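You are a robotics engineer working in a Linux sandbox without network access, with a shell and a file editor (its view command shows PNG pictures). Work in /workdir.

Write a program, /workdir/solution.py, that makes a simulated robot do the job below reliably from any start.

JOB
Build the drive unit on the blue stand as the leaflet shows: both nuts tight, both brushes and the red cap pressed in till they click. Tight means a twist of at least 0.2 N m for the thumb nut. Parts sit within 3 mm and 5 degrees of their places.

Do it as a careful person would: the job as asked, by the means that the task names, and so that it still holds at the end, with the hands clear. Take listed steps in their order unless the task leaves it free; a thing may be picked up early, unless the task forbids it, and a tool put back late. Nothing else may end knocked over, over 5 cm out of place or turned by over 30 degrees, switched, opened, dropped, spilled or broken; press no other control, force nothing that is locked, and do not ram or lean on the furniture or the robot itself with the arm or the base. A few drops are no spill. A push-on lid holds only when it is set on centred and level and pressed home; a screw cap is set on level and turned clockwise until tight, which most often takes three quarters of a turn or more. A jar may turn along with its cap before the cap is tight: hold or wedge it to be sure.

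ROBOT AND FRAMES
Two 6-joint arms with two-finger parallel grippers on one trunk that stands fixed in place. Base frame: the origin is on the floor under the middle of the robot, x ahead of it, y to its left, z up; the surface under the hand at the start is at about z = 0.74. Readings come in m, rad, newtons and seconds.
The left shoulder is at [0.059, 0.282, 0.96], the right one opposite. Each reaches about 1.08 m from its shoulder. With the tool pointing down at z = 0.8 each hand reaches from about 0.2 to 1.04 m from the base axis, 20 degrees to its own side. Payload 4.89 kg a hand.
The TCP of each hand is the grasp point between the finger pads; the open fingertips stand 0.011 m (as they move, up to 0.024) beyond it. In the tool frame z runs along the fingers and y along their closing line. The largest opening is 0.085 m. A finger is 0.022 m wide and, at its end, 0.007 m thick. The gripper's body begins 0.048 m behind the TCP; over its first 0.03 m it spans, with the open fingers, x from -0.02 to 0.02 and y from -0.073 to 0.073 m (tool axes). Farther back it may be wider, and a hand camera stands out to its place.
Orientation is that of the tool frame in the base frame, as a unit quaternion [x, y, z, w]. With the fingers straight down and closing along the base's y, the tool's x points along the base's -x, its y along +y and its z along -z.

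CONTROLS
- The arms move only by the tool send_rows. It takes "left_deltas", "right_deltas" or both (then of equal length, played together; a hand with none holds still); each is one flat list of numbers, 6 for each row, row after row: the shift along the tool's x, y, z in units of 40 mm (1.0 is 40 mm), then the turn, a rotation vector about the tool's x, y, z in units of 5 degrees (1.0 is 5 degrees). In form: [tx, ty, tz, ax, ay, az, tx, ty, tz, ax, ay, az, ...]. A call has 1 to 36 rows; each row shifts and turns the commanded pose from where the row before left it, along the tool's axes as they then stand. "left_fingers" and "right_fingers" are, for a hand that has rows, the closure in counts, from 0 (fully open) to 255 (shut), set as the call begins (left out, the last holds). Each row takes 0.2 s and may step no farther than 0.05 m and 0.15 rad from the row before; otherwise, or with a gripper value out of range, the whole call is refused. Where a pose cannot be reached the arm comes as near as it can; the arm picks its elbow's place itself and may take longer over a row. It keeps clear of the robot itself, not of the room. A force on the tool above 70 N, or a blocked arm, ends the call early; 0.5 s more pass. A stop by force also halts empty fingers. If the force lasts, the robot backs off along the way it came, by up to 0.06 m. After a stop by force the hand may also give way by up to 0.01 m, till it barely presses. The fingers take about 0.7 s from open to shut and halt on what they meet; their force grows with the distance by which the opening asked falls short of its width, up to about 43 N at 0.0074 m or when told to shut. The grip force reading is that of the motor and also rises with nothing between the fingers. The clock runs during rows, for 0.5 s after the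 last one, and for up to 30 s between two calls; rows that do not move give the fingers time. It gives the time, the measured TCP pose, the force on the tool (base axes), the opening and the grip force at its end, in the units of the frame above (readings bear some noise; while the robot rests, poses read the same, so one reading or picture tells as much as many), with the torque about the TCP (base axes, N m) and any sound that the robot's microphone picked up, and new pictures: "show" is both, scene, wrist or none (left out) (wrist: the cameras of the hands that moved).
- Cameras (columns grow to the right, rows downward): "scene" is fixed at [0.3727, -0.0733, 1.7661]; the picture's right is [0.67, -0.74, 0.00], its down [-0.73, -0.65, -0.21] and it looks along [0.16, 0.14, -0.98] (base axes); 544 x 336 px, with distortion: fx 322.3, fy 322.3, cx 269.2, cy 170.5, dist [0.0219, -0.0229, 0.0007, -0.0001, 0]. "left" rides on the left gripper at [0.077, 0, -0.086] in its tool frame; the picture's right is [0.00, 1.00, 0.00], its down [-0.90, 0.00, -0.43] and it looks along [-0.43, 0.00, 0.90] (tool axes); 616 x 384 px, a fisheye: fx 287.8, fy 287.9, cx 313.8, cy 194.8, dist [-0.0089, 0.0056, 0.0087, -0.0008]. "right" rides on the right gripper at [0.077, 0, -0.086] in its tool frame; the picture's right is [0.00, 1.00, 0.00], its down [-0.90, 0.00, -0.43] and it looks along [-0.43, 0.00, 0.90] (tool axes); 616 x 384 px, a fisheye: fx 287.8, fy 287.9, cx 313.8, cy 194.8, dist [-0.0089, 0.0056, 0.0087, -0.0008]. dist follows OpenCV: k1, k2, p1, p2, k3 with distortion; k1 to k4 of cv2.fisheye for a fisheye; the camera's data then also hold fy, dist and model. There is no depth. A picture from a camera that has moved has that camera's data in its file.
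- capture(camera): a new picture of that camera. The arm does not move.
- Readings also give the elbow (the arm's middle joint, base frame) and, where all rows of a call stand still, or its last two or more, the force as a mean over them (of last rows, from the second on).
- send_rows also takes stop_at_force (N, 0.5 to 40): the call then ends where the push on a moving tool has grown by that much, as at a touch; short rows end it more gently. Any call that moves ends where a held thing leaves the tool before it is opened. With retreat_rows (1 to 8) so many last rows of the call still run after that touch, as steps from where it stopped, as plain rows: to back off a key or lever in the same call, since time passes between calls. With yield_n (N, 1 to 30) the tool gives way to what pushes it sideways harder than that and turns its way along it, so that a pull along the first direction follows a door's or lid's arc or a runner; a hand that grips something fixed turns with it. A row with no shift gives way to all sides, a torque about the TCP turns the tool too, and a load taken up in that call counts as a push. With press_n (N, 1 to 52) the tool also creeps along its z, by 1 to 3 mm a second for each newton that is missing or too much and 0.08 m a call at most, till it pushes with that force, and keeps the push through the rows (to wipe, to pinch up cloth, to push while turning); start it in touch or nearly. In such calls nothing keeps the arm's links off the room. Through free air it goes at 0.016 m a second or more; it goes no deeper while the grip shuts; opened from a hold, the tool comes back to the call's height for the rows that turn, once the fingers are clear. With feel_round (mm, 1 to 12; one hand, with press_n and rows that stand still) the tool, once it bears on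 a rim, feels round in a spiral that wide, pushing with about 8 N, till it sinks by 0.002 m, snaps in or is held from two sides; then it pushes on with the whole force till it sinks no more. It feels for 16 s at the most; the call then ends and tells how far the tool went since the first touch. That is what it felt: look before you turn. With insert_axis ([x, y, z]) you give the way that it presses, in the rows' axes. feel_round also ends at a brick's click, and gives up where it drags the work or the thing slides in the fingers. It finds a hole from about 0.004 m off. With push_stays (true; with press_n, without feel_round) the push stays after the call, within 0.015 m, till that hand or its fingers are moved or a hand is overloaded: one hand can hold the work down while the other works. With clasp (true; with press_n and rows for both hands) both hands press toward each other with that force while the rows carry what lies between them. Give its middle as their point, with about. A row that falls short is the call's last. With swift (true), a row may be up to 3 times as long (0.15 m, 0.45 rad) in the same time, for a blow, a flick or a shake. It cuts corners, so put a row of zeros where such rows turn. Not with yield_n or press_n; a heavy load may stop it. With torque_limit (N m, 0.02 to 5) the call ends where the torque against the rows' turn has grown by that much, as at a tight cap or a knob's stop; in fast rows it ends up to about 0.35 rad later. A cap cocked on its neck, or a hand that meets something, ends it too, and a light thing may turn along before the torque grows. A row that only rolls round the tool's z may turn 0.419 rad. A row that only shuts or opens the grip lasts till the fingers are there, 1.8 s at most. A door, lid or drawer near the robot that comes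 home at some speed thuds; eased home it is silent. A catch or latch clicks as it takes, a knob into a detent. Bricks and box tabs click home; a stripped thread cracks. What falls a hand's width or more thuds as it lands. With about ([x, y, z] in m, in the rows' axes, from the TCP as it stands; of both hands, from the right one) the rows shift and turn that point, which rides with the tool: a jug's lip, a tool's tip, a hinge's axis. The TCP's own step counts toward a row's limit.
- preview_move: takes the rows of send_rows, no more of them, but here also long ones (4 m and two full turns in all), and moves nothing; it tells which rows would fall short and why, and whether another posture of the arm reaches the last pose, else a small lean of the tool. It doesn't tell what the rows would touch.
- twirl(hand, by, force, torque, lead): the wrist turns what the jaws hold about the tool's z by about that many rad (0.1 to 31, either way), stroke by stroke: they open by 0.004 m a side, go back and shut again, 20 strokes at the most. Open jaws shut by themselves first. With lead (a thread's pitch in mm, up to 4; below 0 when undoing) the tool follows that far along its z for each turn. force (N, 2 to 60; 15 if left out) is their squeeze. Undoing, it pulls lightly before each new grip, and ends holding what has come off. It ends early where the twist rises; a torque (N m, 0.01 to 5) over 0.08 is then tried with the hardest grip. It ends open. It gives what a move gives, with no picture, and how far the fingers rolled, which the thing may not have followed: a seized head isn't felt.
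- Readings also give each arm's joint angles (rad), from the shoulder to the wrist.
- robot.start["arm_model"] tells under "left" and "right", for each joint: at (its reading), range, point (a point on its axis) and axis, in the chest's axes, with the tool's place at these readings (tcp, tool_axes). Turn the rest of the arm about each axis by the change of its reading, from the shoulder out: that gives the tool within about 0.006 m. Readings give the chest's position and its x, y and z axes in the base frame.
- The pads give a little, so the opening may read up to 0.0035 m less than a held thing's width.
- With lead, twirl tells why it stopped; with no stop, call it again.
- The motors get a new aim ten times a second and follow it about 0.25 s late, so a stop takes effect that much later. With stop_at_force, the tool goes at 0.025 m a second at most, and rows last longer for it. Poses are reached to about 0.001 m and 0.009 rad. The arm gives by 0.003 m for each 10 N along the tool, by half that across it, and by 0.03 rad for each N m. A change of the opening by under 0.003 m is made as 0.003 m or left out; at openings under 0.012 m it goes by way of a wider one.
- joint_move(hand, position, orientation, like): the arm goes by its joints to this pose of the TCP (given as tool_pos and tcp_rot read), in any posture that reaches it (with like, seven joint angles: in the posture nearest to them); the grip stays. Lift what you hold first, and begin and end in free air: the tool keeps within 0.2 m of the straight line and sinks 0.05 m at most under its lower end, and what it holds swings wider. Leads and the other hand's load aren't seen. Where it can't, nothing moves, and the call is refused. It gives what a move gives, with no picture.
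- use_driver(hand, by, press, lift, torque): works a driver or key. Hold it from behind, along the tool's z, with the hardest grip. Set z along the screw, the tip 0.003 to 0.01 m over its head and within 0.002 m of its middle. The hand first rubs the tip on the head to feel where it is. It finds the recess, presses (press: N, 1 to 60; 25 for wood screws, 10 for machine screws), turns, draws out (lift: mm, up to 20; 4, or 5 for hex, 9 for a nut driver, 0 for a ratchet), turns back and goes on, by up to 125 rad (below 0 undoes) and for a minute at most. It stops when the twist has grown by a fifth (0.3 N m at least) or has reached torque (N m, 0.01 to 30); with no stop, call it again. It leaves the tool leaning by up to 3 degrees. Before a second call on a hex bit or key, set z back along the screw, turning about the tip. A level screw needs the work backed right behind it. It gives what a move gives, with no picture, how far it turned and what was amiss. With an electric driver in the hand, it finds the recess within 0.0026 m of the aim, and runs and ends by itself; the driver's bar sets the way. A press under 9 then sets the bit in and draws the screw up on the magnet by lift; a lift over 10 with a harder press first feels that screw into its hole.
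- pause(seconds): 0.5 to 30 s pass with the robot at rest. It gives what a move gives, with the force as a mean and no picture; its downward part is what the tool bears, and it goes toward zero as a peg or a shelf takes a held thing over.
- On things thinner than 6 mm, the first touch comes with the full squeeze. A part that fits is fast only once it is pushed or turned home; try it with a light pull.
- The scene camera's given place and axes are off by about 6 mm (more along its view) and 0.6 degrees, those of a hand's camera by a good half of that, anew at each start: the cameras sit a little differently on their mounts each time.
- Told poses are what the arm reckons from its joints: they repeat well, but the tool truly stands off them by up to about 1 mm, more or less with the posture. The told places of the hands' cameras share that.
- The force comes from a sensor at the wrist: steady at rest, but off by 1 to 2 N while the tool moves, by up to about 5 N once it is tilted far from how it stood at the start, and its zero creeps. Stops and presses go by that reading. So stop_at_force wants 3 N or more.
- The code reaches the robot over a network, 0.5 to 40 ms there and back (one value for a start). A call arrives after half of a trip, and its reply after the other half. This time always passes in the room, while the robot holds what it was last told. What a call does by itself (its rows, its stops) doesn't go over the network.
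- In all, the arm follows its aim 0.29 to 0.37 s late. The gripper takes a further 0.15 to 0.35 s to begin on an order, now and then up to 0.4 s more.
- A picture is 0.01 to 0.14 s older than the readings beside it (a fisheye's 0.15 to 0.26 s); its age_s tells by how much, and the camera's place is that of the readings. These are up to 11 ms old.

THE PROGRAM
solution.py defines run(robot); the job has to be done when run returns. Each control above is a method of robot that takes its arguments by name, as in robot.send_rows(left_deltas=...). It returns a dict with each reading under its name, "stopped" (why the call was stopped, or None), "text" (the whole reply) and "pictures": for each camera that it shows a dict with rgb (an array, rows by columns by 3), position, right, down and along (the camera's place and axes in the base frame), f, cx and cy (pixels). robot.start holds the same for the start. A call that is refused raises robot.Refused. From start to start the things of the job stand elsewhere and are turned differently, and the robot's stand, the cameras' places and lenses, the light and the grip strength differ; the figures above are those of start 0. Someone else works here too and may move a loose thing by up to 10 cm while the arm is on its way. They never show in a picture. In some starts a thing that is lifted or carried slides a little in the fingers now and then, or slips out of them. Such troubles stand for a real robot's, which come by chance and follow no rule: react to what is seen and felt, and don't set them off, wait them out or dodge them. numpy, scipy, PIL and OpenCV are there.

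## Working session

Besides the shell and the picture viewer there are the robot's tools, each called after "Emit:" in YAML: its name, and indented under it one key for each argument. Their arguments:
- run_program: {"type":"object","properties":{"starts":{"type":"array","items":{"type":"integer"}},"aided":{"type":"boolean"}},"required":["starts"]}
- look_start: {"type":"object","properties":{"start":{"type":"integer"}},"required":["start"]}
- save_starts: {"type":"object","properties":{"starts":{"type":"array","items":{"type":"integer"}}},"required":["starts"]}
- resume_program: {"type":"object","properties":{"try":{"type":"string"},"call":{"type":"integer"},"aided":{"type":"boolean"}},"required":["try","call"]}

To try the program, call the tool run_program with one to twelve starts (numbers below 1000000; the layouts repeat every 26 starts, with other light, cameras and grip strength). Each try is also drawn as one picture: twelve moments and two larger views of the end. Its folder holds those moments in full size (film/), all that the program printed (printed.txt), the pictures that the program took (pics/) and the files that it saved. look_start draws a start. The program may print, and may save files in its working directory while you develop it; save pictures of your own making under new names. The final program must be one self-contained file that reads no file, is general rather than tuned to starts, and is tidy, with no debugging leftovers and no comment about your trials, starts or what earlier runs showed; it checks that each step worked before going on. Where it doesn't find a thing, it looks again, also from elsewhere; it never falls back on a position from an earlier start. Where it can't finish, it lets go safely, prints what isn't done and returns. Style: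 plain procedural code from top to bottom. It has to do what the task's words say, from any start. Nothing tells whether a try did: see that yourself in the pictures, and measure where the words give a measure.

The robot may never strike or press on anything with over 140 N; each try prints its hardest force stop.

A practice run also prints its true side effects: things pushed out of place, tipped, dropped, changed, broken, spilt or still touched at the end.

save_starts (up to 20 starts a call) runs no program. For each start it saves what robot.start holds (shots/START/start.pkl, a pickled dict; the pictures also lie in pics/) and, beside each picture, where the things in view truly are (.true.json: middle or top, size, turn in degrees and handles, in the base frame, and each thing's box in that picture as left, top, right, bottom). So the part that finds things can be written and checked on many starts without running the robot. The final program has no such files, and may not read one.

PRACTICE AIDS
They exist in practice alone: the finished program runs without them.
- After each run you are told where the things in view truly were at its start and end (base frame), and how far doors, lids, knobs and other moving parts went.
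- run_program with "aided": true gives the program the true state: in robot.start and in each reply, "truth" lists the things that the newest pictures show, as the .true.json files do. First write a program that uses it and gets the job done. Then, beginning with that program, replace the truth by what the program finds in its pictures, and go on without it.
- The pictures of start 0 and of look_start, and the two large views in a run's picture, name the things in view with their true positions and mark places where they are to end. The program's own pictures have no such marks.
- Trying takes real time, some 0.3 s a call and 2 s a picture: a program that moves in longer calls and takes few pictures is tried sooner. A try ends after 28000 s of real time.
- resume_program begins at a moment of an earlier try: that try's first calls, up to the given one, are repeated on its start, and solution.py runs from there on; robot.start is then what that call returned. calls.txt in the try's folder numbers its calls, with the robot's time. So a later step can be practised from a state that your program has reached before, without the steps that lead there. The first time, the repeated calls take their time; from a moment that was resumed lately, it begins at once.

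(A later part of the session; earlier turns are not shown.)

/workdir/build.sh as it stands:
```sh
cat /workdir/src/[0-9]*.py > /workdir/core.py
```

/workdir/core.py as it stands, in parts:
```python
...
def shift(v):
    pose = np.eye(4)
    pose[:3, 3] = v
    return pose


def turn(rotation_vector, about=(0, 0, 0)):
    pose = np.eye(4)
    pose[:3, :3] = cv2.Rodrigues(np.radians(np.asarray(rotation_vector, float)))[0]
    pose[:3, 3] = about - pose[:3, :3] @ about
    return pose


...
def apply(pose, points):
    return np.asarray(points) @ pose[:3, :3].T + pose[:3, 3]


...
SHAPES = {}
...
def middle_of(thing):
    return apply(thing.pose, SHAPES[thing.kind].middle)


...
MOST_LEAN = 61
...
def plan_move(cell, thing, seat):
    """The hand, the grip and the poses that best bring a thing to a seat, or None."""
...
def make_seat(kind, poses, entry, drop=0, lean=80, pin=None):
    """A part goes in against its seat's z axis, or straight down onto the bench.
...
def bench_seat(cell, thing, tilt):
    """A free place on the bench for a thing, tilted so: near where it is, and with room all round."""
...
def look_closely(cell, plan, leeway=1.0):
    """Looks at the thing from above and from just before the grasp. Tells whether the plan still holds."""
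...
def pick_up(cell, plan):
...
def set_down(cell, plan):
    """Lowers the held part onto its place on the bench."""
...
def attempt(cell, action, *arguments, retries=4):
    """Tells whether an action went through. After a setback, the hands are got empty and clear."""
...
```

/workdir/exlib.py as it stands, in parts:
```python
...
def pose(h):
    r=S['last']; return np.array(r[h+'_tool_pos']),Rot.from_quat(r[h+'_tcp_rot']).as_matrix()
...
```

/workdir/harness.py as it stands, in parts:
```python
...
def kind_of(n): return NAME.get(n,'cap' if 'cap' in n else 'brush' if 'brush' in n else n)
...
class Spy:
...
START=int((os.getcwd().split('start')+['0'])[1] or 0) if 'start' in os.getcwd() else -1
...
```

```bash
cd /workdir; cat src/82_held.py src/85_fit.py src/87_fasten.py; cat /tmp/t22.log
```

```text
# ---------------------------------------------------------------- watching what the hand holds

def neighbours_of_hand(cell, hand):
    return [thing for thing in things_near(cell.things, hand.pose[:3, 3], 120) if thing.state == "fixed"]


def likely_slips(plan, tool, height_known):
    """Ways in which the held part may have moved between the pads, and the slack to fit it with.

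    The camera can't tell a slide down from a shift aside. A slide is likelier, unless a touch rules it out.
    """
    kind, axis, pads = plan.thing.kind, plan.hand.grip[:3, 2], apply(tool, plan.grip.pads)
    if plan.grip.droop:
        swings = np.degrees(np.arctan2(axis[0], -axis[2])) - np.sign(plan.grip.pitch) * np.arange(16, 90, 4)
        return [shift(tool[:3, :3] @ slide) @ turn(swing * tool[:3, 1], pads)
                for swing in (0, *swings) for slide in (0 * X, -5 * X, 5 * X, 4 * Z)], (4, 0.4, 4)
    turns = [swing * Y for swing in (0, -5, 5, -11, 11, -18, 18)]
    turns += [(0, swing, spin) for swing in (-2, 2) for spin in (-10, -5, 5, 10) if kind in FLANGED]
    aside = 3 * unit(np.cross(tool[:3, 1], Z))
    slides = [aside, -aside] if height_known else [3 * Z, -3 * Z, -6 * Z, -10 * Z]
    slack = (2, 0.4, 0.05) if height_known else (0.6, 0.4, 1) if kind in LARGE else (0.15, 0.4, 0.6)
    return [turn(tool[:3, :3] @ way, pads) for way in turns] + [shift(slide) for slide in slides], slack


def seen_grip(cell, plan, views, height_known=False):
    """How the held part sits in the tool's frame, how far it has moved there, and whether it shows clearly."""
    kind, grip, tool = plan.thing.kind, plan.hand.grip, views[0].tool
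    shape, pads = SHAPES[kind], apply(tool, plan.grip.pads)
    others, axes = neighbours_of_hand(cell, plan.hand), frame(pads, Z, tool[:3, 1])[:3, :3]
    slips, slack = likely_slips(plan, tool, height_known)
    poses = [fit(kind, slip @ tool @ grip, views, others, (6, 4, 3, 2, 1.5), (*slack, 0.7, 5, 3), axes,
                 apply(slip, pads)) for slip in slips]
    if not height_known:
        poses.append(fit(kind, tool @ grip, views, others, (3, 2, 1.5), (0.2, 0.4, 0.02, 0.1, 0.1, 0.3), axes, pads))
    moves = [norm(apply(pose, shape.corners) - apply(tool @ grip, shape.corners)).max() for pose in poses]
    scores = [likeness(kind, pose, views, others) - 0.05 * np.clip(moved - 1, 0, 1)
              for pose, moved in zip(poses, moves)]
    scores[-1] += 0.02
    best = np.argmax(scores)
    note("inhand", apply(inverse(tool) @ poses[best], shape.middle) - apply(grip, shape.middle), turn_of(inverse(tool) @ poses[best] @ inverse(grip)), best - len(poses), scores[best], scores[-1], keep=(kind, views[-1], poses[best]))
    return (inverse(tool) @ poses[best], moves[best], True) if scores[best] > 0.27 else (grip, 0, False)


def views_from_the_side(cell, hand):
    """A picture of the held part by the other hand's camera, if that hand has room to come near."""
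    other, middle = hand.other, apply(hand.pose @ hand.grip, SHAPES[hand.held.kind].middle)
    for yaw in sorted(hand.side * np.arange(15, 150, 15), key=lambda yaw: -abs(heading(yaw) @ hand.pose[:3, 1])):
        tool = above(cell, other, viewpoint(middle, 300, yaw, 30 * np.cross(heading(yaw), Z), off_axis=33))
        if within_reach(other, tool) and min(room_between(other, pose) for pose in line(other, other.aim, tool)) > 45:
            cross_over(cell, other, tool, 85, BENCH + 180)
            view = look(cell, other)
            view.tool, view.fingers = hand.view.tool, np.stack(hand_boxes(hand.opening), 1)
            park(cell, other)
            return [view]
    return []


def view_against_other_ground(cell, hand):
    """A picture of the held part from a little aside, posed as if the hand had stayed where it is."""
    cross_over(cell, hand, above(cell, hand, drawn_in(hand, shift((-30, 65 * hand.side, 10)) @ hand.aim)))
    view = look(cell, hand)
    view.tool, view.pose = hand.view.tool, hand.view.pose
    return view


def sight_pins(cell, view):
    """Notes how far the ends of the rods and of the shaft stand off their places, where a picture shows them."""
    for pin in cell.pins:
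        others = [thing for thing in cell.things if thing.state != "loose" and thing.kind != pin.owner]
        rim = apply(pin.pose, np.column_stack([circle(12, corners=8), np.zeros(8)])) + pin.off
        sight = view.pose[:3, 3] - pin.pose[:3, 3]
        there = any(thing.kind == pin.owner and thing.state == "fixed" for thing in cell.things)
        if there and in_sight(view, rim, others).all() and angle_between(sight, Z) < 50 and norm(sight) < 230:
            starts = [pin.off, np.zeros(3)] + [0.7 * pin.play * heading(way) for way in range(0, 360, 60)]
            poses = [fit(pin.kind, shift(start) @ pin.pose, [view], others, (3, 2, 1.5), (1, 1, 0.01, 0.01, 0.01, 0.01))
                     for start in starts]
            scores = [edge_match(pin.kind, pose, [view], others) for pose in poses]
            off = poses[np.argmax(scores)][:3, 3] - pin.pose[:3, 3]
            note("pin", pin.kind, off[:2], max(scores), keep=(pin.kind, view, poses[np.argmax(scores)]))
            if max(scores) > 0.5 and norm(off) < pin.play + 1:
                pin.off = off


def check_grip(cell, plan, in_the_open=True, height_known=False):
    """Looks how the part sits in the hand, and takes a second picture if it seems to have moved or may have drooped."""
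    hand, here = plan.hand, plan.hand.aim
    hand.view = look(cell, hand)
    grip, moved, clear = seen_grip(cell, plan, [hand.view], height_known)
    doubtful = moved > 2 or not clear
    if plan.grip.droop and (in_the_open or doubtful):
        grip, moved, _ = seen_grip(cell, plan, [hand.view] + views_from_the_side(cell, hand))
    elif in_the_open and doubtful:
        grip, moved, _ = seen_grip(cell, plan, [hand.view] * clear + [view_against_other_ground(cell, hand)])
        cross_over(cell, hand, shift(moved * Z) @ here)
    hand.grip, plan.thing.pose = grip, hand.view.tool @ grip
    sight_pins(cell, hand.view)
    return moved


def still_held(cell, plan):
    if "left the tool" in (cell.reply["stopped"] or "") or plan.hand.opening < plan.grip.width - 4:
        raise Setback(f"the {plan.thing.kind} slipped out of the fingers")


# ---------------------------------------------------------------- putting parts in place

def way_left(plan):
    return ((plan.hand.pose @ plan.hand.grip)[:3, 3] - plan.target[:3, 3]) @ plan.seat.out


def tool_before(plan, distance):
    """The tool's pose with the part so far before its seat. It starts on its pin and then draws that into line."""
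    seat = plan.seat
    aside = seat.pin.off * np.clip((distance - seat.entry + 40) / 25, 0, 1) if seat.pin else 0
    return shift(distance * seat.out + aside) @ plan.target @ inverse(plan.hand.grip)


def over_its_seat(plan, within):
    aside = np.cross((plan.hand.pose @ plan.hand.grip)[:3, 3] - plan.target[:3, 3], plan.seat.out)
    return plan.seat.entry > 0 and norm(aside) < within


def bring(cell, plan):
    """Carries the part to above its seat, and looks till it's sure how the part sits in the hand."""
    hand, seat = plan.hand, plan.seat
    for _ in range(4):
        if not plan_setting(cell, plan):
            break
        travel(cell, hand, above(cell, hand, tool_before(plan, seat.entry + (28 if seat.pin else 10))))
        still_held(cell, plan)
        if check_grip(cell, plan) < 4 and plan_setting(cell, plan):
            return
    raise Setback(f"the {seat.kind} sits badly in the fingers")


def aim_by_bracket(cell, plan):
    """The unit has some play on the stand, so a brush is aimed at where its holder is seen."""
    bracket = next(thing for thing in cell.things if thing.kind == "bracket")
    others = [thing for thing in cell.things if thing.state != "loose" and thing is not bracket]
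    seen = fit("bracket", bracket.pose, [plan.hand.view], others, slack=(1, 1, 0.01, 0.01, 0.01, 2))
    plan.target = seen @ inverse(bracket.pose) @ plan.target


def approach(cell, plan):
    """Takes the part to just before the way into its seat."""
    hand, seat = plan.hand, plan.seat
    if seat.kind == "brush":
        aim_by_bracket(cell, plan)
    near = tool_before(plan, seat.entry + 9)
    if norm(turn_of(near @ inverse(hand.aim))) > 8 or norm(near[:3, 3] - hand.aim[:3, 3]) > 30:
        travel(cell, hand, above(cell, hand, near))
        if feel_to(cell, hand, near, 5, 5):
            raise Setback(f"the {seat.kind} met something on its way")
        if seat.kind in LARGE:
            check_grip(cell, plan, in_the_open=False)
    settle(cell, hand, tool_before(plan, seat.entry + 3), back=seat.out)
    note("before", offs(plan))


def advance(cell, plan, entry, end, force=4.5):
    """Pushes the part toward its seat, slowly where it is likely to touch. Tells whether it did."""
    distances = [way_left(plan)]
    while distances[-1] > end:
        slow = entry - 4 < distances[-1] < entry + 6 or distances[-1] < end + 10
        distances.append(max(end, distances[-1] - (2 if slow else 5)))
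    poses = [tool_before(plan, distance) for distance in distances[1:] + [end]]
    touched = send(cell, plan.hand, poses, stop_at_force=force)
    still_held(cell, plan)
    return touched


def aim_again(cell, plan):
    """After a touch, looks how the part sits in the hand now, and lines it up a little way back."""
    hand, seat = plan.hand, plan.seat
    on_the_rim = seat.pin and seat.kind not in LARGE and -3.5 < way_left(plan) - seat.entry < 6
    if on_the_rim:
        hand.grip = shift((seat.entry - 0.5 - way_left(plan)) * seat.out @ hand.pose[:3, :3]) @ hand.grip
    if check_grip(cell, plan, in_the_open=False, height_known=on_the_rim) > 8:
        raise Setback(f"the {seat.kind} has turned in the fingers")
    settle(cell, hand, tool_before(plan, way_left(plan) + 2.5), back=seat.out)


def give_way(hand, push):
    """A part that rubs on its rod sits a little aside in the hand, away from the push."""
    hand.grip = shift(-0.6 * unit(push) @ hand.pose[:3, :3]) @ hand.grip


def wiggle(cell, plan, radius):
    """Leans the part lightly on the rim that it has met, and circles so that it can slip in."""
    depth = way_left(plan)
    poses = [shift(plan.target[:3, :3] @ heading(50 * k) * radius * np.sin(np.pi * k / 24))
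             @ tool_before(plan, depth - 1 - k / 12) for k in range(1, 25)]
    send(cell, plan.hand, poses)


def back_out(cell, plan):
    hand, seat = plan.hand, plan.seat
    if over_its_seat(plan, 8) and way_left(plan) < seat.entry + 5:
        move(cell, hand, shift((seat.entry + 5 - way_left(plan)) * seat.out) @ hand.aim, step=5)
    rise(cell, hand)


def insert(cell, plan):
    """Leads the part as far into its seat as the fingers can go. Tells whether it was felt to arrive."""
    hand, seat = plan.hand, plan.seat
    home = max(plan.drop + (0.8 if seat.kind == "bearing" else 2.5),
               {"shield": 2.5, "armature": 4.8}.get(seat.kind, 3.8))
    end = 2 if seat.kind == "brush" else plan.drop - 1.5 if plan.drop else -5
    touches, deepest, rest = 0, np.inf, hand.force
    while touches < 6:
        touched = advance(cell, plan, min(seat.entry, deepest), end)
        note("advanced", offs(plan), plan.drop, hand=hand)
        if not touched or way_left(plan) <= home:
            return touched and abs(way_left(plan)) < 2.5
        touches = 1 if way_left(plan) < deepest - 4 else touches + 1
        deepest, push = min(deepest, way_left(plan)), (hand.force - rest) * (1, 1, 0)
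        if touches == 1 and "sleeve" in seat.kind and deepest < seat.entry - 8 and norm(push) > 1.2:
            give_way(hand, push)
        elif seat.kind == "brush" and touches == 3:
            back_out(cell, plan)
            bring(cell, plan)
            approach(cell, plan)
        elif seat.kind == "brush" or touches == 4:
            wiggle(cell, plan, 1 + 0.4 * touches)
        elif touches in (2, 5):
            inward = list(-seat.out @ hand.aim[:3, :3])
            send(cell, hand, 3 * [hand.aim], press_n=8, feel_round=touches + 1, insert_axis=inward)
            note("felt", offs(plan), hand=hand)
            still_held(cell, plan)
            if way_left(plan) <= home:
                return abs(way_left(plan)) < 2.5
            aim_again(cell, plan)
        else:
            aim_again(cell, plan)
    raise Setback(f"the {seat.kind} would not go in")


def let_go(cell, plan, pose):
    set_fingers(cell, plan.hand, plan.grip.width + GAP)
    plan.hand.held, plan.thing.pose, plan.thing.state = None, pose, "loose"
    rise(cell, plan.hand, 25)


def set_down(cell, plan):
    """Lowers the held part onto its place on the bench."""
    hand = plan.hand
    if plan_setting(cell, plan):
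        travel(cell, hand, above(cell, hand, tool_before(plan, 10)))
        check_grip(cell, plan, in_the_open=False)
    if not plan_setting(cell, plan):
        raise Setback(f"the {plan.thing.kind} can't be set down as it is held")
    travel(cell, hand, tool_before(plan, 10))
    advance(cell, plan, 0, -4, 7 if plan.thing.kind in LARGE else 4.5)
    note("down", offs(plan), hand=plan.hand)
    cell.set_aside.append(plan.thing)
    let_go(cell, plan, plan.target)


def views_of_seat(cell, plan):
    middle = apply(plan.target, SHAPES[plan.seat.kind].middle)
    return [look_from(cell, plan.hand, viewpoint(middle, 190, 0, (28 * side, 0, 0))) for side in BOTH]


def seen_in_seat(cell, plan, views, height=0, slack=(0.6, 0.6, 0.4, 0.01, 0.01, 1)):
    """How well the pictures bear out the part at about that height over its seat, and the height that they show."""
    kind, others = plan.seat.kind, unit_so_far(cell, plan.thing)
    pose = fit(kind, shift(height * plan.seat.out) @ plan.target, views, others, slack=slack)
    return likeness(kind, pose, views, others), (pose - plan.target)[:3, 3] @ plan.seat.out


def stuck_height(cell, plan, views):
    """How far short of its seat the pictures clearly show a part that was left to slide, or 0."""
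    heights = np.arange(4, plan.drop + 6, 3)
    fits = [seen_in_seat(cell, plan, views, height, (0.6, 0.6, 2, 4, 4, 1)) for height in heights]
    score, height = max([found for found in fits if found[1] > 3], default=(0, 0))
    note("stuck?", score, height, *seen_in_seat(cell, plan, views), keep=(plan.seat.kind, views[0], plan.target))
    return height if score > max(0.45, seen_in_seat(cell, plan, views)[0] + 0.12) else 0


def take_again(cell, plan, height):
    """Grips a part that is stuck short of its seat. Tells whether the fingers found it there."""
    hand = plan.hand
    hand.grip = plan.grip.pose
    travel(cell, hand, above(cell, hand, tool_before(plan, height)), plan.grip.width + GAP)
    feel_to(cell, hand, tool_before(plan, max(height, plan.drop)), 5, 5)
    set_fingers(cell, hand, plan.grip.width - 5)
    if hand.opening < plan.grip.width - 2.5:
        let_go(cell, plan, plan.target)
        return False
    set_fingers(cell, hand, 0)
    hand.held, hand.grip, plan.thing.state = plan.thing, inverse(hand.pose) @ shift(height * Z) @ plan.target, "held"
    return True


def count_as_fitted(plan):
    plan.seat.part, plan.thing.pose, plan.thing.state = plan.thing, plan.target, "fixed"


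def fetch(cell, seat):
    """Gets a part for the seat into a hand, after whatever it takes to make that possible."""
    surveyed = False
    for number in range(14):
        parts = [thing for thing in cell.things if thing.kind == seat.kind and thing.state == "loose"]
        if parts:
            part = min(parts, key=lambda part: (len(lying_on(cell, part)), -part.score))
            plan = next_move(cell, part, seat)
            note("PLAN", *((plan.thing.kind, plan.hand.name, plan.grip.pitch, plan.grip.width, np.array([plan.grip.cost, plan.pick_cost, plan.cost]), plan.seat is seat) if plan else (part.kind, "NONE", middle_of(part))))
            if not plan:
                work_free(cell, part)
            elif look_closely(cell, plan, 1 + 0.3 * (number % 4)):
                pick_up(cell, plan)
                if plan.seat is seat:
                    return plan
                set_down(cell, plan)
        elif not surveyed:
            surveyed, seat.surveys = True, seat.surveys + 1
            survey(cell, afresh=seat.surveys % 2 == 0)
    raise Setback(f"no {seat.kind} could be taken up")


def fill(cell, seat):
    """Fetches a part, fits it, and makes sure by touch or by sight that it sits in its seat."""
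    plan = fetch(cell, seat)
    bring(cell, plan)
    approach(cell, plan)
    for _ in range(3):
        arrived = insert(cell, plan) or seat.kind in PUSH_FITS
        let_go(cell, plan, plan.target)
        count_as_fitted(plan)
        view = look(cell, plan.hand)
        sight_pins(cell, view)
        seems_stuck = not arrived and stuck_height(cell, plan, [view])
        height = stuck_height(cell, plan, views_of_seat(cell, plan)) if seems_stuck else 0
        seat.part = None
        if not (height and take_again(cell, plan, height)):
            count_as_fitted(plan)
            return
    raise Setback(f"the {seat.kind} sticks short of its seat")


# ---------------------------------------------------------------- screwing and pressing

STROKE = 95


def hand_at_the_unit(cell):
    return min(cell.hands, key=lambda hand: norm(hand.aim[:3, 3] - cell.stand.pose[:3, 3]))


def twist_wanted(seat):
    """A good deal more than it takes to count as tight, or just over that once the fingers have failed to give more."""
    return 0.26 if seat.strokes <= 36 else 0.21


def twist(cell, hand, goal, opening, **options):
    """Sets the fingers, then turns the tool about its own axis."""
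    count = int(norm(turn_of(inverse(hand.aim) @ goal)) / 23.95) + 2
    poses = [between(hand.aim, goal, share) for share in np.linspace(0, 1, count)]
    stopped = send(cell, hand, poses, opening, **options)
    if opening:
        correct_aim(hand, lag=10)
    return stopped


def turn_by_the_rim(cell, hand, seat, yaw):
    """Turns a nut clockwise in strokes that keep the knuckles off the shaft. Tells whether it got tight."""
    def tool(angle):
        return tool_pose(seat.part.pose[:3, 3] + (tip_reach(25) + 3) * Z, yaw + angle)

    travel(cell, hand, above(cell, hand, tool(0)), 35)
    if feel_to(cell, hand, tool(0), 5, 5):
        raise Setback("the fingers met something on their way to the nut")
    stiff_strokes, last_stroke = 0, max(28, seat.strokes + 8)
    while (not twist(cell, hand, tool(STROKE / 2), 35) and stiff_strokes < 3
           and (stiff_strokes or seat.strokes < last_stroke)):
        seat.strokes += 1
        seat.part.pose = shift(-min(THREAD, PITCH * seat.strokes * STROKE / 360) * Z) @ seat.poses[0]
        stopped = twist(cell, hand, tool(-STROKE / 2), 0, torque_limit=twist_wanted(seat))
        stiff_strokes = stiff_strokes + 1 if "torque" in (stopped or "") else 0
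        note(stopped or seat.strokes > 20 or seat.strokes % 10 == 1, "stroke", seat.strokes, yaw_and_lean(hand.pose)[0] - yaw, hand=hand)
        if abs(hand.opening - 25) > 2:
            set_fingers(cell, hand, 35)
            raise Setback("the fingers missed the nut")
    rise(cell, hand, 25)
    return stiff_strokes == 3


def turn_by_the_top(cell, hand, seat, yaw):
    """Fingertips pressed on a nut's top twist harder than pads that slip on its rim. Tells whether it got tight."""
    start = tool_pose(seat.part.pose[:3, 3] + (SHAPES["nut"].high[2] + tip_reach(13) + 5) * Z, yaw + 40)
    stiff_strokes = 0
    for extra in (0.06, 0.06, 0.06, 0, 0, 0):
        settle(cell, hand, start, 13)
        feel_to(cell, hand, shift(-9 * Z) @ start, 2, 5)
        poses = [turn(-angle * Z, hand.aim[:3, 3]) @ hand.aim for angle in 6 * [0] + [16, 32, 48, 64, 80]]
        stopped = send(cell, hand, poses, press_n=48, torque_limit=twist_wanted(seat) + extra)
        slid_off = hand.opening > 20
        stiff_strokes += "torque" in (stopped or "")
        note("pressturn", yaw_and_lean(hand.pose)[0] - yaw, hand.pose[:3, 3] - start[:3, 3], hand=hand)
        send(cell, hand, straight(hand.aim, at_least(hand.aim, start[2, 3] + 6), 4), 35 if slid_off else None)
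        if stiff_strokes == 2:
            break
    rise(cell, hand, 25)
    return stiff_strokes == 2


def screw_down(cell, seat):
    hand, toward = hand_at_the_unit(cell), (cell.stand.pose - seat.poses[0])[:3, 3]
    yaw = np.degrees(np.arctan(toward[1] / toward[0]))
    if not (turn_by_the_rim(cell, hand, seat, yaw) or turn_by_the_top(cell, hand, seat, yaw)):
        raise Setback("the nut did not get tight")


def clicks(cell):
    sounds = "".join(text for text in cell.reply["text"].splitlines() if text.startswith("heard"))
    return sounds.count("snap") + sounds.count("click")


def push_from_both_sides(cell, goals):
    rows = {hand.name + "_deltas": rows_between([hand.aim, goal, goal]) for hand, goal in zip(cell.hands, goals)}
    take_readings(cell, cell.robot.send_rows(**rows))
    for hand, goal in zip(cell.hands, goals):
        hand.aim = hand.pose if cell.reply["stopped"] else goal


def press_brushes(cell, seats):
    """Presses both brushes home at once with shut fingers, so that each hand holds the unit against the other."""
    seats = sorted(seats, key=lambda seat: -seat.out[1])
    homes = [frame(apply(seat.poses[0], SHAPES["brush"].high * Z), -Z - seat.out, np.cross(Z, seat.out))
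             @ shift((-11, 0, -tip_reach(0))) for seat in seats]
    for hand in sorted(cell.hands, key=lambda hand: abs(hand.aim[1, 3] - cell.stand.pose[1, 3])):
        number = cell.hands.index(hand)
        cross_over(cell, hand, shift(25 * seats[number].out) @ homes[number], 0, BENCH + 180)
        settle(cell, hand, shift(7 * seats[number].out) @ homes[number], back=seats[number].out)
    rest, pushes, heard = [hand.force for hand in cell.hands], [0, 0], 0
    for distance in np.arange(5.8, -14, -1.2):
        push_from_both_sides(cell, [shift(distance * seat.out - 0.07 * push * Z) @ home
                                    for seat, home, push in zip(seats, homes, pushes)])
        pushes = [(hand.force - force) @ seat.out for hand, force, seat in zip(cell.hands, rest, seats)]
        proud = sum((hand.pose - home)[:3, 3] @ seat.out for hand, home, seat in zip(cell.hands, homes, seats))
        heard += clicks(cell)
        note("press", distance, np.array(pushes), proud, np.array([(h.pose - o)[2, 3] for h, o in zip(cell.hands, homes)]), hand=cell.hands[0])
        if max(pushes) > (17 if heard > 1 else 32) or abs(pushes[0] - pushes[1]) > 14 or cell.reply["stopped"]:
            break
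    for distance in (2, 25):
        push_from_both_sides(cell, [shift(distance * seat.out) @ home for seat, home in zip(seats, homes)])
    if heard < 2 and not (min(pushes) > 26 and proud < 0.3):
        raise Setback("the brushes did not click home")


def press_cap(cell, seat):
    hand = hand_at_the_unit(cell)
    home = tool_pose(apply(seat.poses[0], (SHAPES["cap"].high[2] + tip_reach(0)) * Z))
    travel(cell, hand, shift(20 * Z) @ home)
    set_fingers(cell, hand, 0)
    rest = hand.force[2]
    feel_to(cell, hand, shift(-4 * Z) @ home, 2, 5)
    heard = clicks(cell)
    for distance in np.arange(hand.aim[2, 3] - home[2, 3] - 1.5, -18, -1.5):
        send(cell, hand, 2 * [shift(distance * Z) @ home])
        note("press", distance, hand.pose[:3, 3] - home[:3, 3], hand=hand)
        heard += clicks(cell)
        if hand.force[2] - rest > (15 if heard else 30):
            break
    firm, proud = hand.force[2] - rest > 28, hand.pose[2, 3] - home[2, 3]
    rise(cell, hand, 40)
    if not heard and not (firm and abs(proud) < 2.5):
        raise Setback("the cap did not click home")
```

```bash
cd /workdir; sleep 45; cat /tmp/t22.log; cat chaos.py; cat harness.py; cat mk.sh; cat body.py | head -40
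```

```text
bracket 180 0 p-120/60/52>t75 p-30/45/30 OK | p-120/60/52>t75 p-30/45/30 OK | FAIL 8s
bracket 90 62 p45/54/45 OK | p-45/54/45 OK | p-45/54/45 OK 3s
bracket 100 90 FAIL | FAIL | FAIL 7s
bracket 22 0 p-30/8/30 OK | p-30/8/30 OK | p-30/8/30 OK 2s
bracket 165 0 p120/47/52>t75 p30/45/30 OK | p-120/47/52>t75 p-30/45/30 OK | p120/47/52>t75 p-45/30/45 OK 6s
fan 180 0 p-120/60/45>t75 p-45/30/45 OK | p135/45/60>t75 p-45/30/45 OK | p-120/60/45>t75 p-30/45/30 OK 5s
fan 90 0 p-30/60/30 OK | p-30/60/30 OK | p-60/30/60 OK 1s

real	0m36.282s
user	0m35.998s
sys	0m0.197s
_mc=make_cell
def make_cell(robot):
    cell=_mc(Spy(robot));CELLS.append(cell);return cell
RNG=np.random.default_rng(START+1000);FUSE=[None];P_DROP=0.45;DROPPED=set()
_send=send
def send(cell,hand,poses,opening=None,**o):
    if hand.held and FUSE[0] is not None and not o:
        n=int(FUSE[0]/0.2)
        if n<len(poses)-1:
            FUSE[0]=None;st=_send(cell,hand,poses[:n],opening) if n>0 else None
            if st: return st
            _send(cell,hand,poses[max(n,0):max(n,0)+3],hand.opening+8);_send(cell,hand,[hand.aim],0)
            print('CHAOS drop',hand.held.kind,(hand.pose[:3,3]-cell.stand.pose[:3,3]).round())
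            return 'the held thing left the tool (chaos)'
        FUSE[0]-=0.2*len(poses)+0.5
    return _send(cell,hand,poses,opening,**o)
_pu=pick_up
def pick_up(cell,plan):
    FUSE[0]=RNG.uniform(0.6,4.2) if RNG.random()<P_DROP and id(plan.seat) not in DROPPED and plan.seat.entry else None
    DROPPED.add(id(plan.seat));_pu(cell,plan)
_sr=search_round
def search_round(cell,kind,place):
    r=_sr(cell,kind,place)
    print('   truth',kind,[((np.array(t['centre'])*1000).round(),t['tilt']) for t in cell.robot.truth or [] if kind_of(t['name'])==kind]);return r
_ds=do_step
def do_step(cell,step):
    try: _ds(cell,step)
    except Setback as e:
        print('STEP FAILED',e)
        if cell.steps.index(step)<5: raise
SCREW=set()
_sd=screw_down;NUTS=[]
def screw_down(cell,seat):
    if not NUTS and START in SCREW: NUTS.append(1);_sd(cell,seat)
# ---- dev harness (not part of the final program)
import pickle, json, os, time
np.set_printoptions(precision=2,suppress=True,linewidth=200)
NAME={'end shield':'shield','field stack':'field','motor armature':'armature','brush bracket':'bracket','ball bearing':'bearing','thick washer':'washer','shaft collar':'collar','cooling fan':'fan','belt pulley':'pulley','thumb nut':'nut','carbon brush':'brush'}
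def kind_of(n): return NAME.get(n,'cap' if 'cap' in n else 'brush' if 'brush' in n else n)
def pack(v):
    d=dict(v.__dict__);d['image']=np.clip(d['image']+.5,0,255).astype(np.uint8);d['colours']=None;return d
class Spy:
    def __init__(s,robot,n=0): s.r=robot;s.start=robot.start;s.Refused=robot.Refused;s.n=n;s.truth=robot.start.get('truth')
    def __getattr__(s,name):
        def f(**k):
            s.n+=1;r=getattr(s.r,name)(**k)
            if r.get('truth'): s.truth=r['truth']
            return r
        return f
class _P(pickle.Pickler):
    def persistent_id(s,o): return 'R' if o is Record else None
class _U(pickle.Unpickler):
    def persistent_load(s,i): return Record
def save_state(cell,tag):
    r=cell.robot;cell.robot=None;cell.n=r.n
    with open(f'state_{r.n}.pkl','wb') as f: _P(f).dump(cell)
    cell.robot=r;print(f'== state {r.n}: {tag}',flush=True)
def load_state(robot,path):
    cell=_U(open(path,'rb')).load()
    for k,v in dict(snags=NO_POINTS,last_stop=np.zeros(3),tight_spot=np.zeros(3),mirages=[],surveys=1).items(): cell.__dict__.setdefault(k,v)
    if robot is not None: cell.robot=Spy(robot,cell.n)
    CELLS.append(cell)
    return cell
def true_of(cell,kind,near):
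    T=[t for t in cell.robot.truth or [] if kind_of(t['name'])==kind]
    if not T: return None
    t=min(T,key=lambda t:norm(np.array(t['centre'])*1000-near));return np.array(t['centre'])*1000,t['tilt'],t['yaw']
def show(cell):
    print('; '.join(f"{t.kind} {middle_of(t).round().astype(int)} t{angle_between(t.pose[:3,2],Z):.0f} s{getattr(t,'score',1):.2f}" for t in cell.things))
VV=[];CELLS=[]
def note(tag,*a,hand=None,keep=None):
    if a[:1] and isinstance(a[0],str) and a[0]=='stroke':
        if not tag: return
        tag,a=a[0],a[1:]
    s=' '.join(f'{x:.2f}' if isinstance(x,float) else str(x) for x in a)
    if hand is not None:
        r=CELLS[-1].reply;snd=[l[:150] for l in r['text'].split('\n') if not l.startswith(('left_','right_','chest','clock')) and 'joints allow' not in l]
        snd=[l[:18]+' FORCE' if 'as much as was asked' in l and 'force' in l else l for l in snd]
        s+=f" F{hand.force.round(1)} Tz{hand.torque[2]:.2f} o{hand.opening:.1f} {snd or ''}"
    if keep:
        s+=f' #{len(VV)}';VV.append(0)
        with open('VV.pkl','ab') as f: pickle.dump((keep[0],tag,pack(keep[1]),keep[2]),f)
    print('  ',tag,s,flush=True)
def offs(plan):
    d=(plan.hand.pose@plan.hand.grip)[:3,3]-plan.target[:3,3];return d
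def checkpoint(cell,seat):
    t=seat and seat.part and true_of(cell,seat.kind,middle_of(seat.part))
    take_readings(cell,cell.robot.pause(seconds=.5));save_state(cell,f"{seat and seat.kind} {t and (t[0]-middle_of(seat.part),t[1]) or ''} {time.time()-T0:.0f}s cpu{time.process_time():.0f} clock{cell.reply['clock']:.0f}")
T0=time.time()
def txt(r): return [l[:260] for l in r['text'].split('\n') if not l.startswith(('left_','right_','chest')) and 'joints allow' not in l]
def renew_steps(cell):
    old=cell.steps;offs_=[p.off for p in cell.pins];cell.steps=leaflet_steps(cell)
    for a,b in zip(sum(old,[]),sum(cell.steps,[])):
        b.part=a.part
        if cell.plan and cell.plan.seat is a: cell.plan.seat=b
START=int((os.getcwd().split('start')+['0'])[1] or 0) if 'start' in os.getcwd() else -1
def torque_log(cell,hand,place,yaw): pass
cd /workdir; sh build.sh; cat core.py harness.py ${1:-body.py} > solution.py; python3 -m py_compile solution.py
_mc=make_cell
def make_cell(robot):
    cell=_mc(Spy(robot));CELLS.append(cell);return cell
```

```bash
cd /workdir; cat t27.py; cat t26.py; cat par26.sh
```

```text
from dims import *
import sys
build_shapes();rng=np.random.default_rng(1)
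C=[('washer',-20,34,0),('washer',19,-41,0),('brush',-22,38,90),('brush',-4,-47,90),('brush',39,-50,90),('collar',33,41,90),('collar',-6,37,90),('collar',-4,43,0),('cap',18,35,0),('long sleeve',1,-47,90),('short sleeve',3,-31,0),('nut',-23,-37,180),('long sleeve',0,62,90)]
for kind,x,y,tilt in C[int(sys.argv[1])::2]:
    cell=load_state(None,f'cells/{rng.choice([0,1,20])}.pkl');cell.steps=leaflet_steps(cell);cell.set_aside=[]
    for seat in sum(cell.steps,[]):
        th=[t for t in cell.things if t.kind==seat.kind and t.state=='loose'][0]
        if seat.kind==kind: break
        th.pose=seat.poses[0];th.state='fixed'
    way=turn(rng.uniform(80,100)*Z)@turn(tilt*X)@shift(-SHAPES[kind].middle)
    th.pose=shift(cell.stand.pose[:3,3]+(x,y,5.6*(abs(y)<56)-apply(way,SHAPES[kind].corners)[:,2].min()))@way;t=time.time()
    try:
        h,T=plan_push(cell,th);w=(T[2]-T[1])[:3,3];t=time.time()-t
        th.pose=shift(w)@th.pose;m=middle_of(th)-cell.stand.pose[:3,3]
        if (abs(m[:2])>57).any() and abs(y)<56: th.pose=shift(-5.6*Z)@th.pose
        p=next_move(cell,th,seat)
        print(kind,x,y,h.name,w.round(),yaw_and_lean(T[1])[1].round(),'tip',(apply(T[1],tip_reach(0)*Z)-cell.stand.pose[:3,3]).round(),f'{t:.1f}s','then',p and round(p.pick_cost,1),flush=True)
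    except Setback as e: print(kind,x,y,'FAIL',f'{time.time()-t:.1f}s',flush=True)
"kinematic dry run: logs near misses of hand / held part on fast moves.  t26.py LAYOUT[:seed] ..."
from dims import *
import sys, inspect
build_shapes()
M=sys.modules[move.__module__];G=M.__dict__
G['offs']=G['note']=G['checkpoint']=lambda *a,**k:None
NEAR={}
def where():
    names=[f.function for f in inspect.stack(0)[2:9]]
    names=[n for n in names if n not in('move','cross_over','fake_send','send','attempt','do_step','fill','fetch','insist','<genexpr>','<listcomp>','<module>','dry')]
    return '<'.join(names[:2])
def check(cell,hand,a,poses,slow):
    tag=where();things=[t for t in cell.things if t.state!='held']
    sets={'unit':np.vstack([skin_of(t) for t in things if t.state=='fixed']),'loose':np.vstack([NO_POINTS]+[skin_of(t) for t in things if t.state=='loose']),'clutter':cell.clutter}
    sets={k:v[np.argsort(v[:,2])] for k,v in sets.items()};zs={k:v[:,2].copy() for k,v in sets.items()};corners=np.vstack([list(itertools.product(*zip(l,h))) for l,h in zip(*hand_boxes(hand.opening))])
    trees={k:cKDTree(v,balanced_tree=False,compact_nodes=False) for k,v in sets.items() if len(v)} if hand.held else {}
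    for b in poses:
        n=int(norm((b-a)[:3,3])/6+norm(turn_of(inverse(a)@b))/2.5)
        for s in range(1,n+1):
            t=between(a,b,s/n);low=apply(t,corners)[:,2].min();alow=posture(hand,t).links[...,2].min()-70
            for k,P in sets.items():
                Q=P[np.searchsorted(zs[k],low-8):];Q=Q[norm(Q-t[:3,3])<230];P=P[np.searchsorted(zs[k],alow):]
                r=hand_room(t,hand.opening,Q,8) if len(Q) else 8
                if len(P): r=min(r,max(0,arm_room(hand,t,P)+5))
                key=(cell.now,tag,k,'hand')
                if r<NEAR.get(key,(8,))[0]: NEAR[key]=(r,t[:3,3].round())
                if hand.held and k in trees:
                    r=trees[k].query(apply(t@hand.grip,SHAPES[hand.held.kind].skin[:1500]),distance_upper_bound=8)[0].min()
                    key=(cell.now,tag,k,'part')
                    if r<NEAR.get(key,(8,))[0]: NEAR[key]=(r,t[:3,3].round())
            if s==n:
                r=room_between(hand,t)/4 if hand.side*t[1,3]<-100 or abs(hand.other.pose[1,3])<500 else 9;key=(cell.now,tag,'arms','hand')
                if r<NEAR.get(key,(8,))[0]: NEAR[key]=(r,t[:3,3].round())
                if posture(hand,t).spare<4 or abs(posture(hand,t).roll)>176: NEAR[(cell.now,tag,'REACH','hand')]=(0,t[:3,3].round())
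        a=b
def fake_send(cell,hand,poses,opening=None,**o):
    if opening is not None: hand.opening=opening if opening else (cell.plan.grip.width if where().find('pick_up')>=0 else 25 if 'rim' in where() else 0)
    if not o and 'twist' not in where(): check(cell,hand,hand.aim,poses,False)
    hand.aim=hand.pose=poses[-1];return 'torque' if 'torque_limit' in o else None
def fake_closely(cell,plan,leeway=1):
    hand,thing=plan.hand,plan.thing;cell.now=thing.kind
    over=viewpoint(middle_of(thing),180,yaw_and_lean(plan.pick)[0])
    for side in BOTH: look_from(cell,hand,over@shift(70*side*Y),plan.grip.width+GAP)
    travel(cell,hand,plan.pick@shift(-28*Z));return True
def fake_grip(cell,plan,views,height_known=False):
    g=plan.grip;d=np.sign(g.pitch)*min(g.droop*norm(plan.thing.pose[:2,2]),max(0,abs(g.pitch)-25))*DROOP
    return turn(d*Y,g.pads)@g.pose,0,True
def fake_advance(cell,plan,entry,end,force=0):
    plan.hand.aim=plan.hand.pose=tool_before(plan,max(end,0));return end<0
def fake_push(cell,goals):
    for h,g in zip(cell.hands,goals): h.aim=h.pose=g
    cell.reply['stopped']='x'
G.update(send=fake_send,look=lambda c,h:None,look_closely=fake_closely,seen_grip=fake_grip,check_grip=lambda *a,**k:0,sight_pins=lambda *a:None,stuck_height=lambda *a:0,advance=fake_advance,aim_by_bracket=lambda *a:None,push_from_both_sides=fake_push,clicks=lambda c:2,press_cap=lambda *a:None,still_held=lambda *a:None)
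def scatter(cell,thing,rng):
    "drop the part somewhere near the unit"
    sh=SHAPES[thing.kind];others=[t for t in cell.things if t is not thing]
    tilts={'armature':[90],'brush':[90],'shield':[0],'field':[0],'bracket':[0,180],'nut':[0,180],'fan':[0,180],'cap':[0,90],'collar':[0,90],'short sleeve':[0,90],'long sleeve':[90]}.get(thing.kind,[0])
    for _ in range(400):
        way=turn(rng.uniform(0,360)*Z)@turn(rng.choice(tilts)*X)@shift(-sh.middle)
        place=cell.stand.pose[:3,3]+heading(rng.uniform(0,360))*rng.uniform(25,60+sh.radius)
        P=apply(shift(place)@way,sh.skin);P[:,2]-=P[:,2].min()
        O=np.vstack([skin_of(t) for t in others]+[cell.clutter]);O=O[O[:,2]<BENCH+12+P[:,2].max()]
        under=O[cKDTree(P[:,:2]).query(O[:,:2])[0]<2.5];h=under[:,2].max(initial=BENCH)
        if h<BENCH+10 and not (abs(place-cell.stand.pose[:3,3])[:2]<(55,58)).all()&(h==BENCH) and (h==BENCH or norm(under[:,:2]-place[:2]).min()<5):
            thing.pose=shift((h-apply(shift(place)@way,sh.corners)[:,2].min())*Z)@shift(place)@way;return
def dry(arg):
    global DROOP
    i,_,seed=arg.partition(':');NEAR.clear();t=time.time();rng=np.random.default_rng(int(seed or 0)+1000*int(i));DROOP=int(seed or 0)%2
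    cell=load_state(None,f'cells/{i}.pkl');cell.steps=leaflet_steps(cell);cell.set_aside=[];cell.reply=dict(stopped=None,text='');cell.now='';out=[]
    for h in cell.hands: h.aim=h.pose=tool_pose(h.base+(330,110*h.side,70))
    try: clear_the_stand(cell)
    except Setback as e: out.append(f'CLEAR FAILED {e}')
    for step in cell.steps:
        for seat in step:
            parts=[x for x in cell.things if x.kind==seat.kind and x.state=='loose']
            if seed: scatter(cell,parts[0],rng);parts[0].score=2
            try:
                fill(cell,seat)
                if seat.kind=='nut': screw_down(cell,seat);seat.part.pose=shift(-THREAD*Z)@seat.poses[0]
            except Setback as e:
                th=next(x for x in parts if x.state!='fixed')
                out.append(f'FAIL {seat.kind} at {(middle_of(th)-cell.stand.pose[:3,3]).round()} tilt {angle_between(th.pose[:3,2],Z):.0f}: {e}');th.pose=seat.poses[0];th.state='fixed';seat.part=th
                for h in cell.hands: h.held=None
        if seat.kind=='brush': cell.now='press';press_brushes(cell,step);cell.reply['stopped']=None
    cell.now='end';withdraw(cell)
    for (kind,tag,k,what),(r,p) in NEAR.items():
        if r<(4 if k=='unit' else 1) and not tag.startswith('settle') and not(tag.startswith('rise<let_go') and r>0.9): out.append(f'{kind} {tag} {what}-{k} {r:.1f} at {(p-cell.stand.pose[:3,3]).round()}')
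    print(arg,f'{time.time()-t:.0f}s','; '.join(out),flush=True)
for a in sys.argv[1:]: dry(a)
cd /workdir; sh build.sh; printf '%s\n' "$@" | xargs -P2 -n3 sh -c 'sleep $(($$ % 3)); python3 t26.py "$@" 2>&1' _ | sort -s -n
```

```bash
cd /workdir; cat > chaos2.py <<'EOF'
_mc=make_cell
def make_cell(robot):
    cell=_mc(Spy(robot));CELLS.append(cell);return cell
SCEN={27:[('brush',-4,-47,90),('collar',-4,43,0)],30:[('washer',19,-41,0),('cap',18,37,0),('bracket',None,None,120),('fan',None,None,120)]}
_cs=clear_the_stand
def put_there(cell,kind,x,y,tilt):
    for _ in range(4):
        thing=next(t for t in cell.things if t.kind==kind and t.state=='loose');sh=SHAPES[kind]
        if x is None:
            for tl in (135,120,105,75):
                seat=bench_seat(cell,thing,tl);plan=plan_move(cell,thing,seat)
                if plan: break
        else:
            tl=999;ways=[turn(s*Z)@turn(tilt*X)@shift(-sh.middle)@turn(sp*Z) for s in ((80,90,100,260,270,280) if tilt else range(0,360,15)) for sp in ((90,270) if tilt else (0,))]
            poses=[shift(cell.stand.pose[:3,3]+(x,y,5.6-apply(w,sh.corners)[:,2].min()))@w for w in ways]
            seat=make_seat(kind,poses,0,3,MOST_LEAN);plan=plan_move(cell,thing,seat)
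        print('SETUP',kind,tl,plan and (plan.hand.name,plan.grip.pitch),flush=True)
        if not plan: return
        if look_closely(cell,plan,1.5):
            pick_up(cell,plan);set_down(cell,plan);cell.set_aside.clear()
            if x is None:
                place=middle_of(thing);cell.things.remove(thing);found=search_round(cell,kind,place)
                if found and found[0].pose[2,2]>-0.8: continue
            return
def clear_the_stand(cell):
    _cs(cell)
    for a in SCEN.get(START,[]): attempt(cell,put_there,*a)
_sr=search_round
def search_round(cell,kind,place):
    r=_sr(cell,kind,place)
    print('   truth',kind,[((np.array(t['centre'])*1000).round(),t['tilt']) for t in cell.robot.truth or [] if kind_of(t['name'])==kind]);return r
_ds=do_step
def do_step(cell,step):
    try: _ds(cell,step)
    except Setback as e:
        print('STEP FAILED',e)
        if cell.steps.index(step)<5: raise
_sd=screw_down
def screw_down(cell,seat):
    if START not in SCEN: _sd(cell,seat)
EOF
sh mk.sh chaos2.py; (time python3 t26.py 12) 2>&1 | tail -5
```

```text
12 61s armature pick_up<clear_the_stand part-unit 2.9 at [ -1. -59.  50.]

real	1m3.189s
user	1m3.027s
sys	0m0.128s
```

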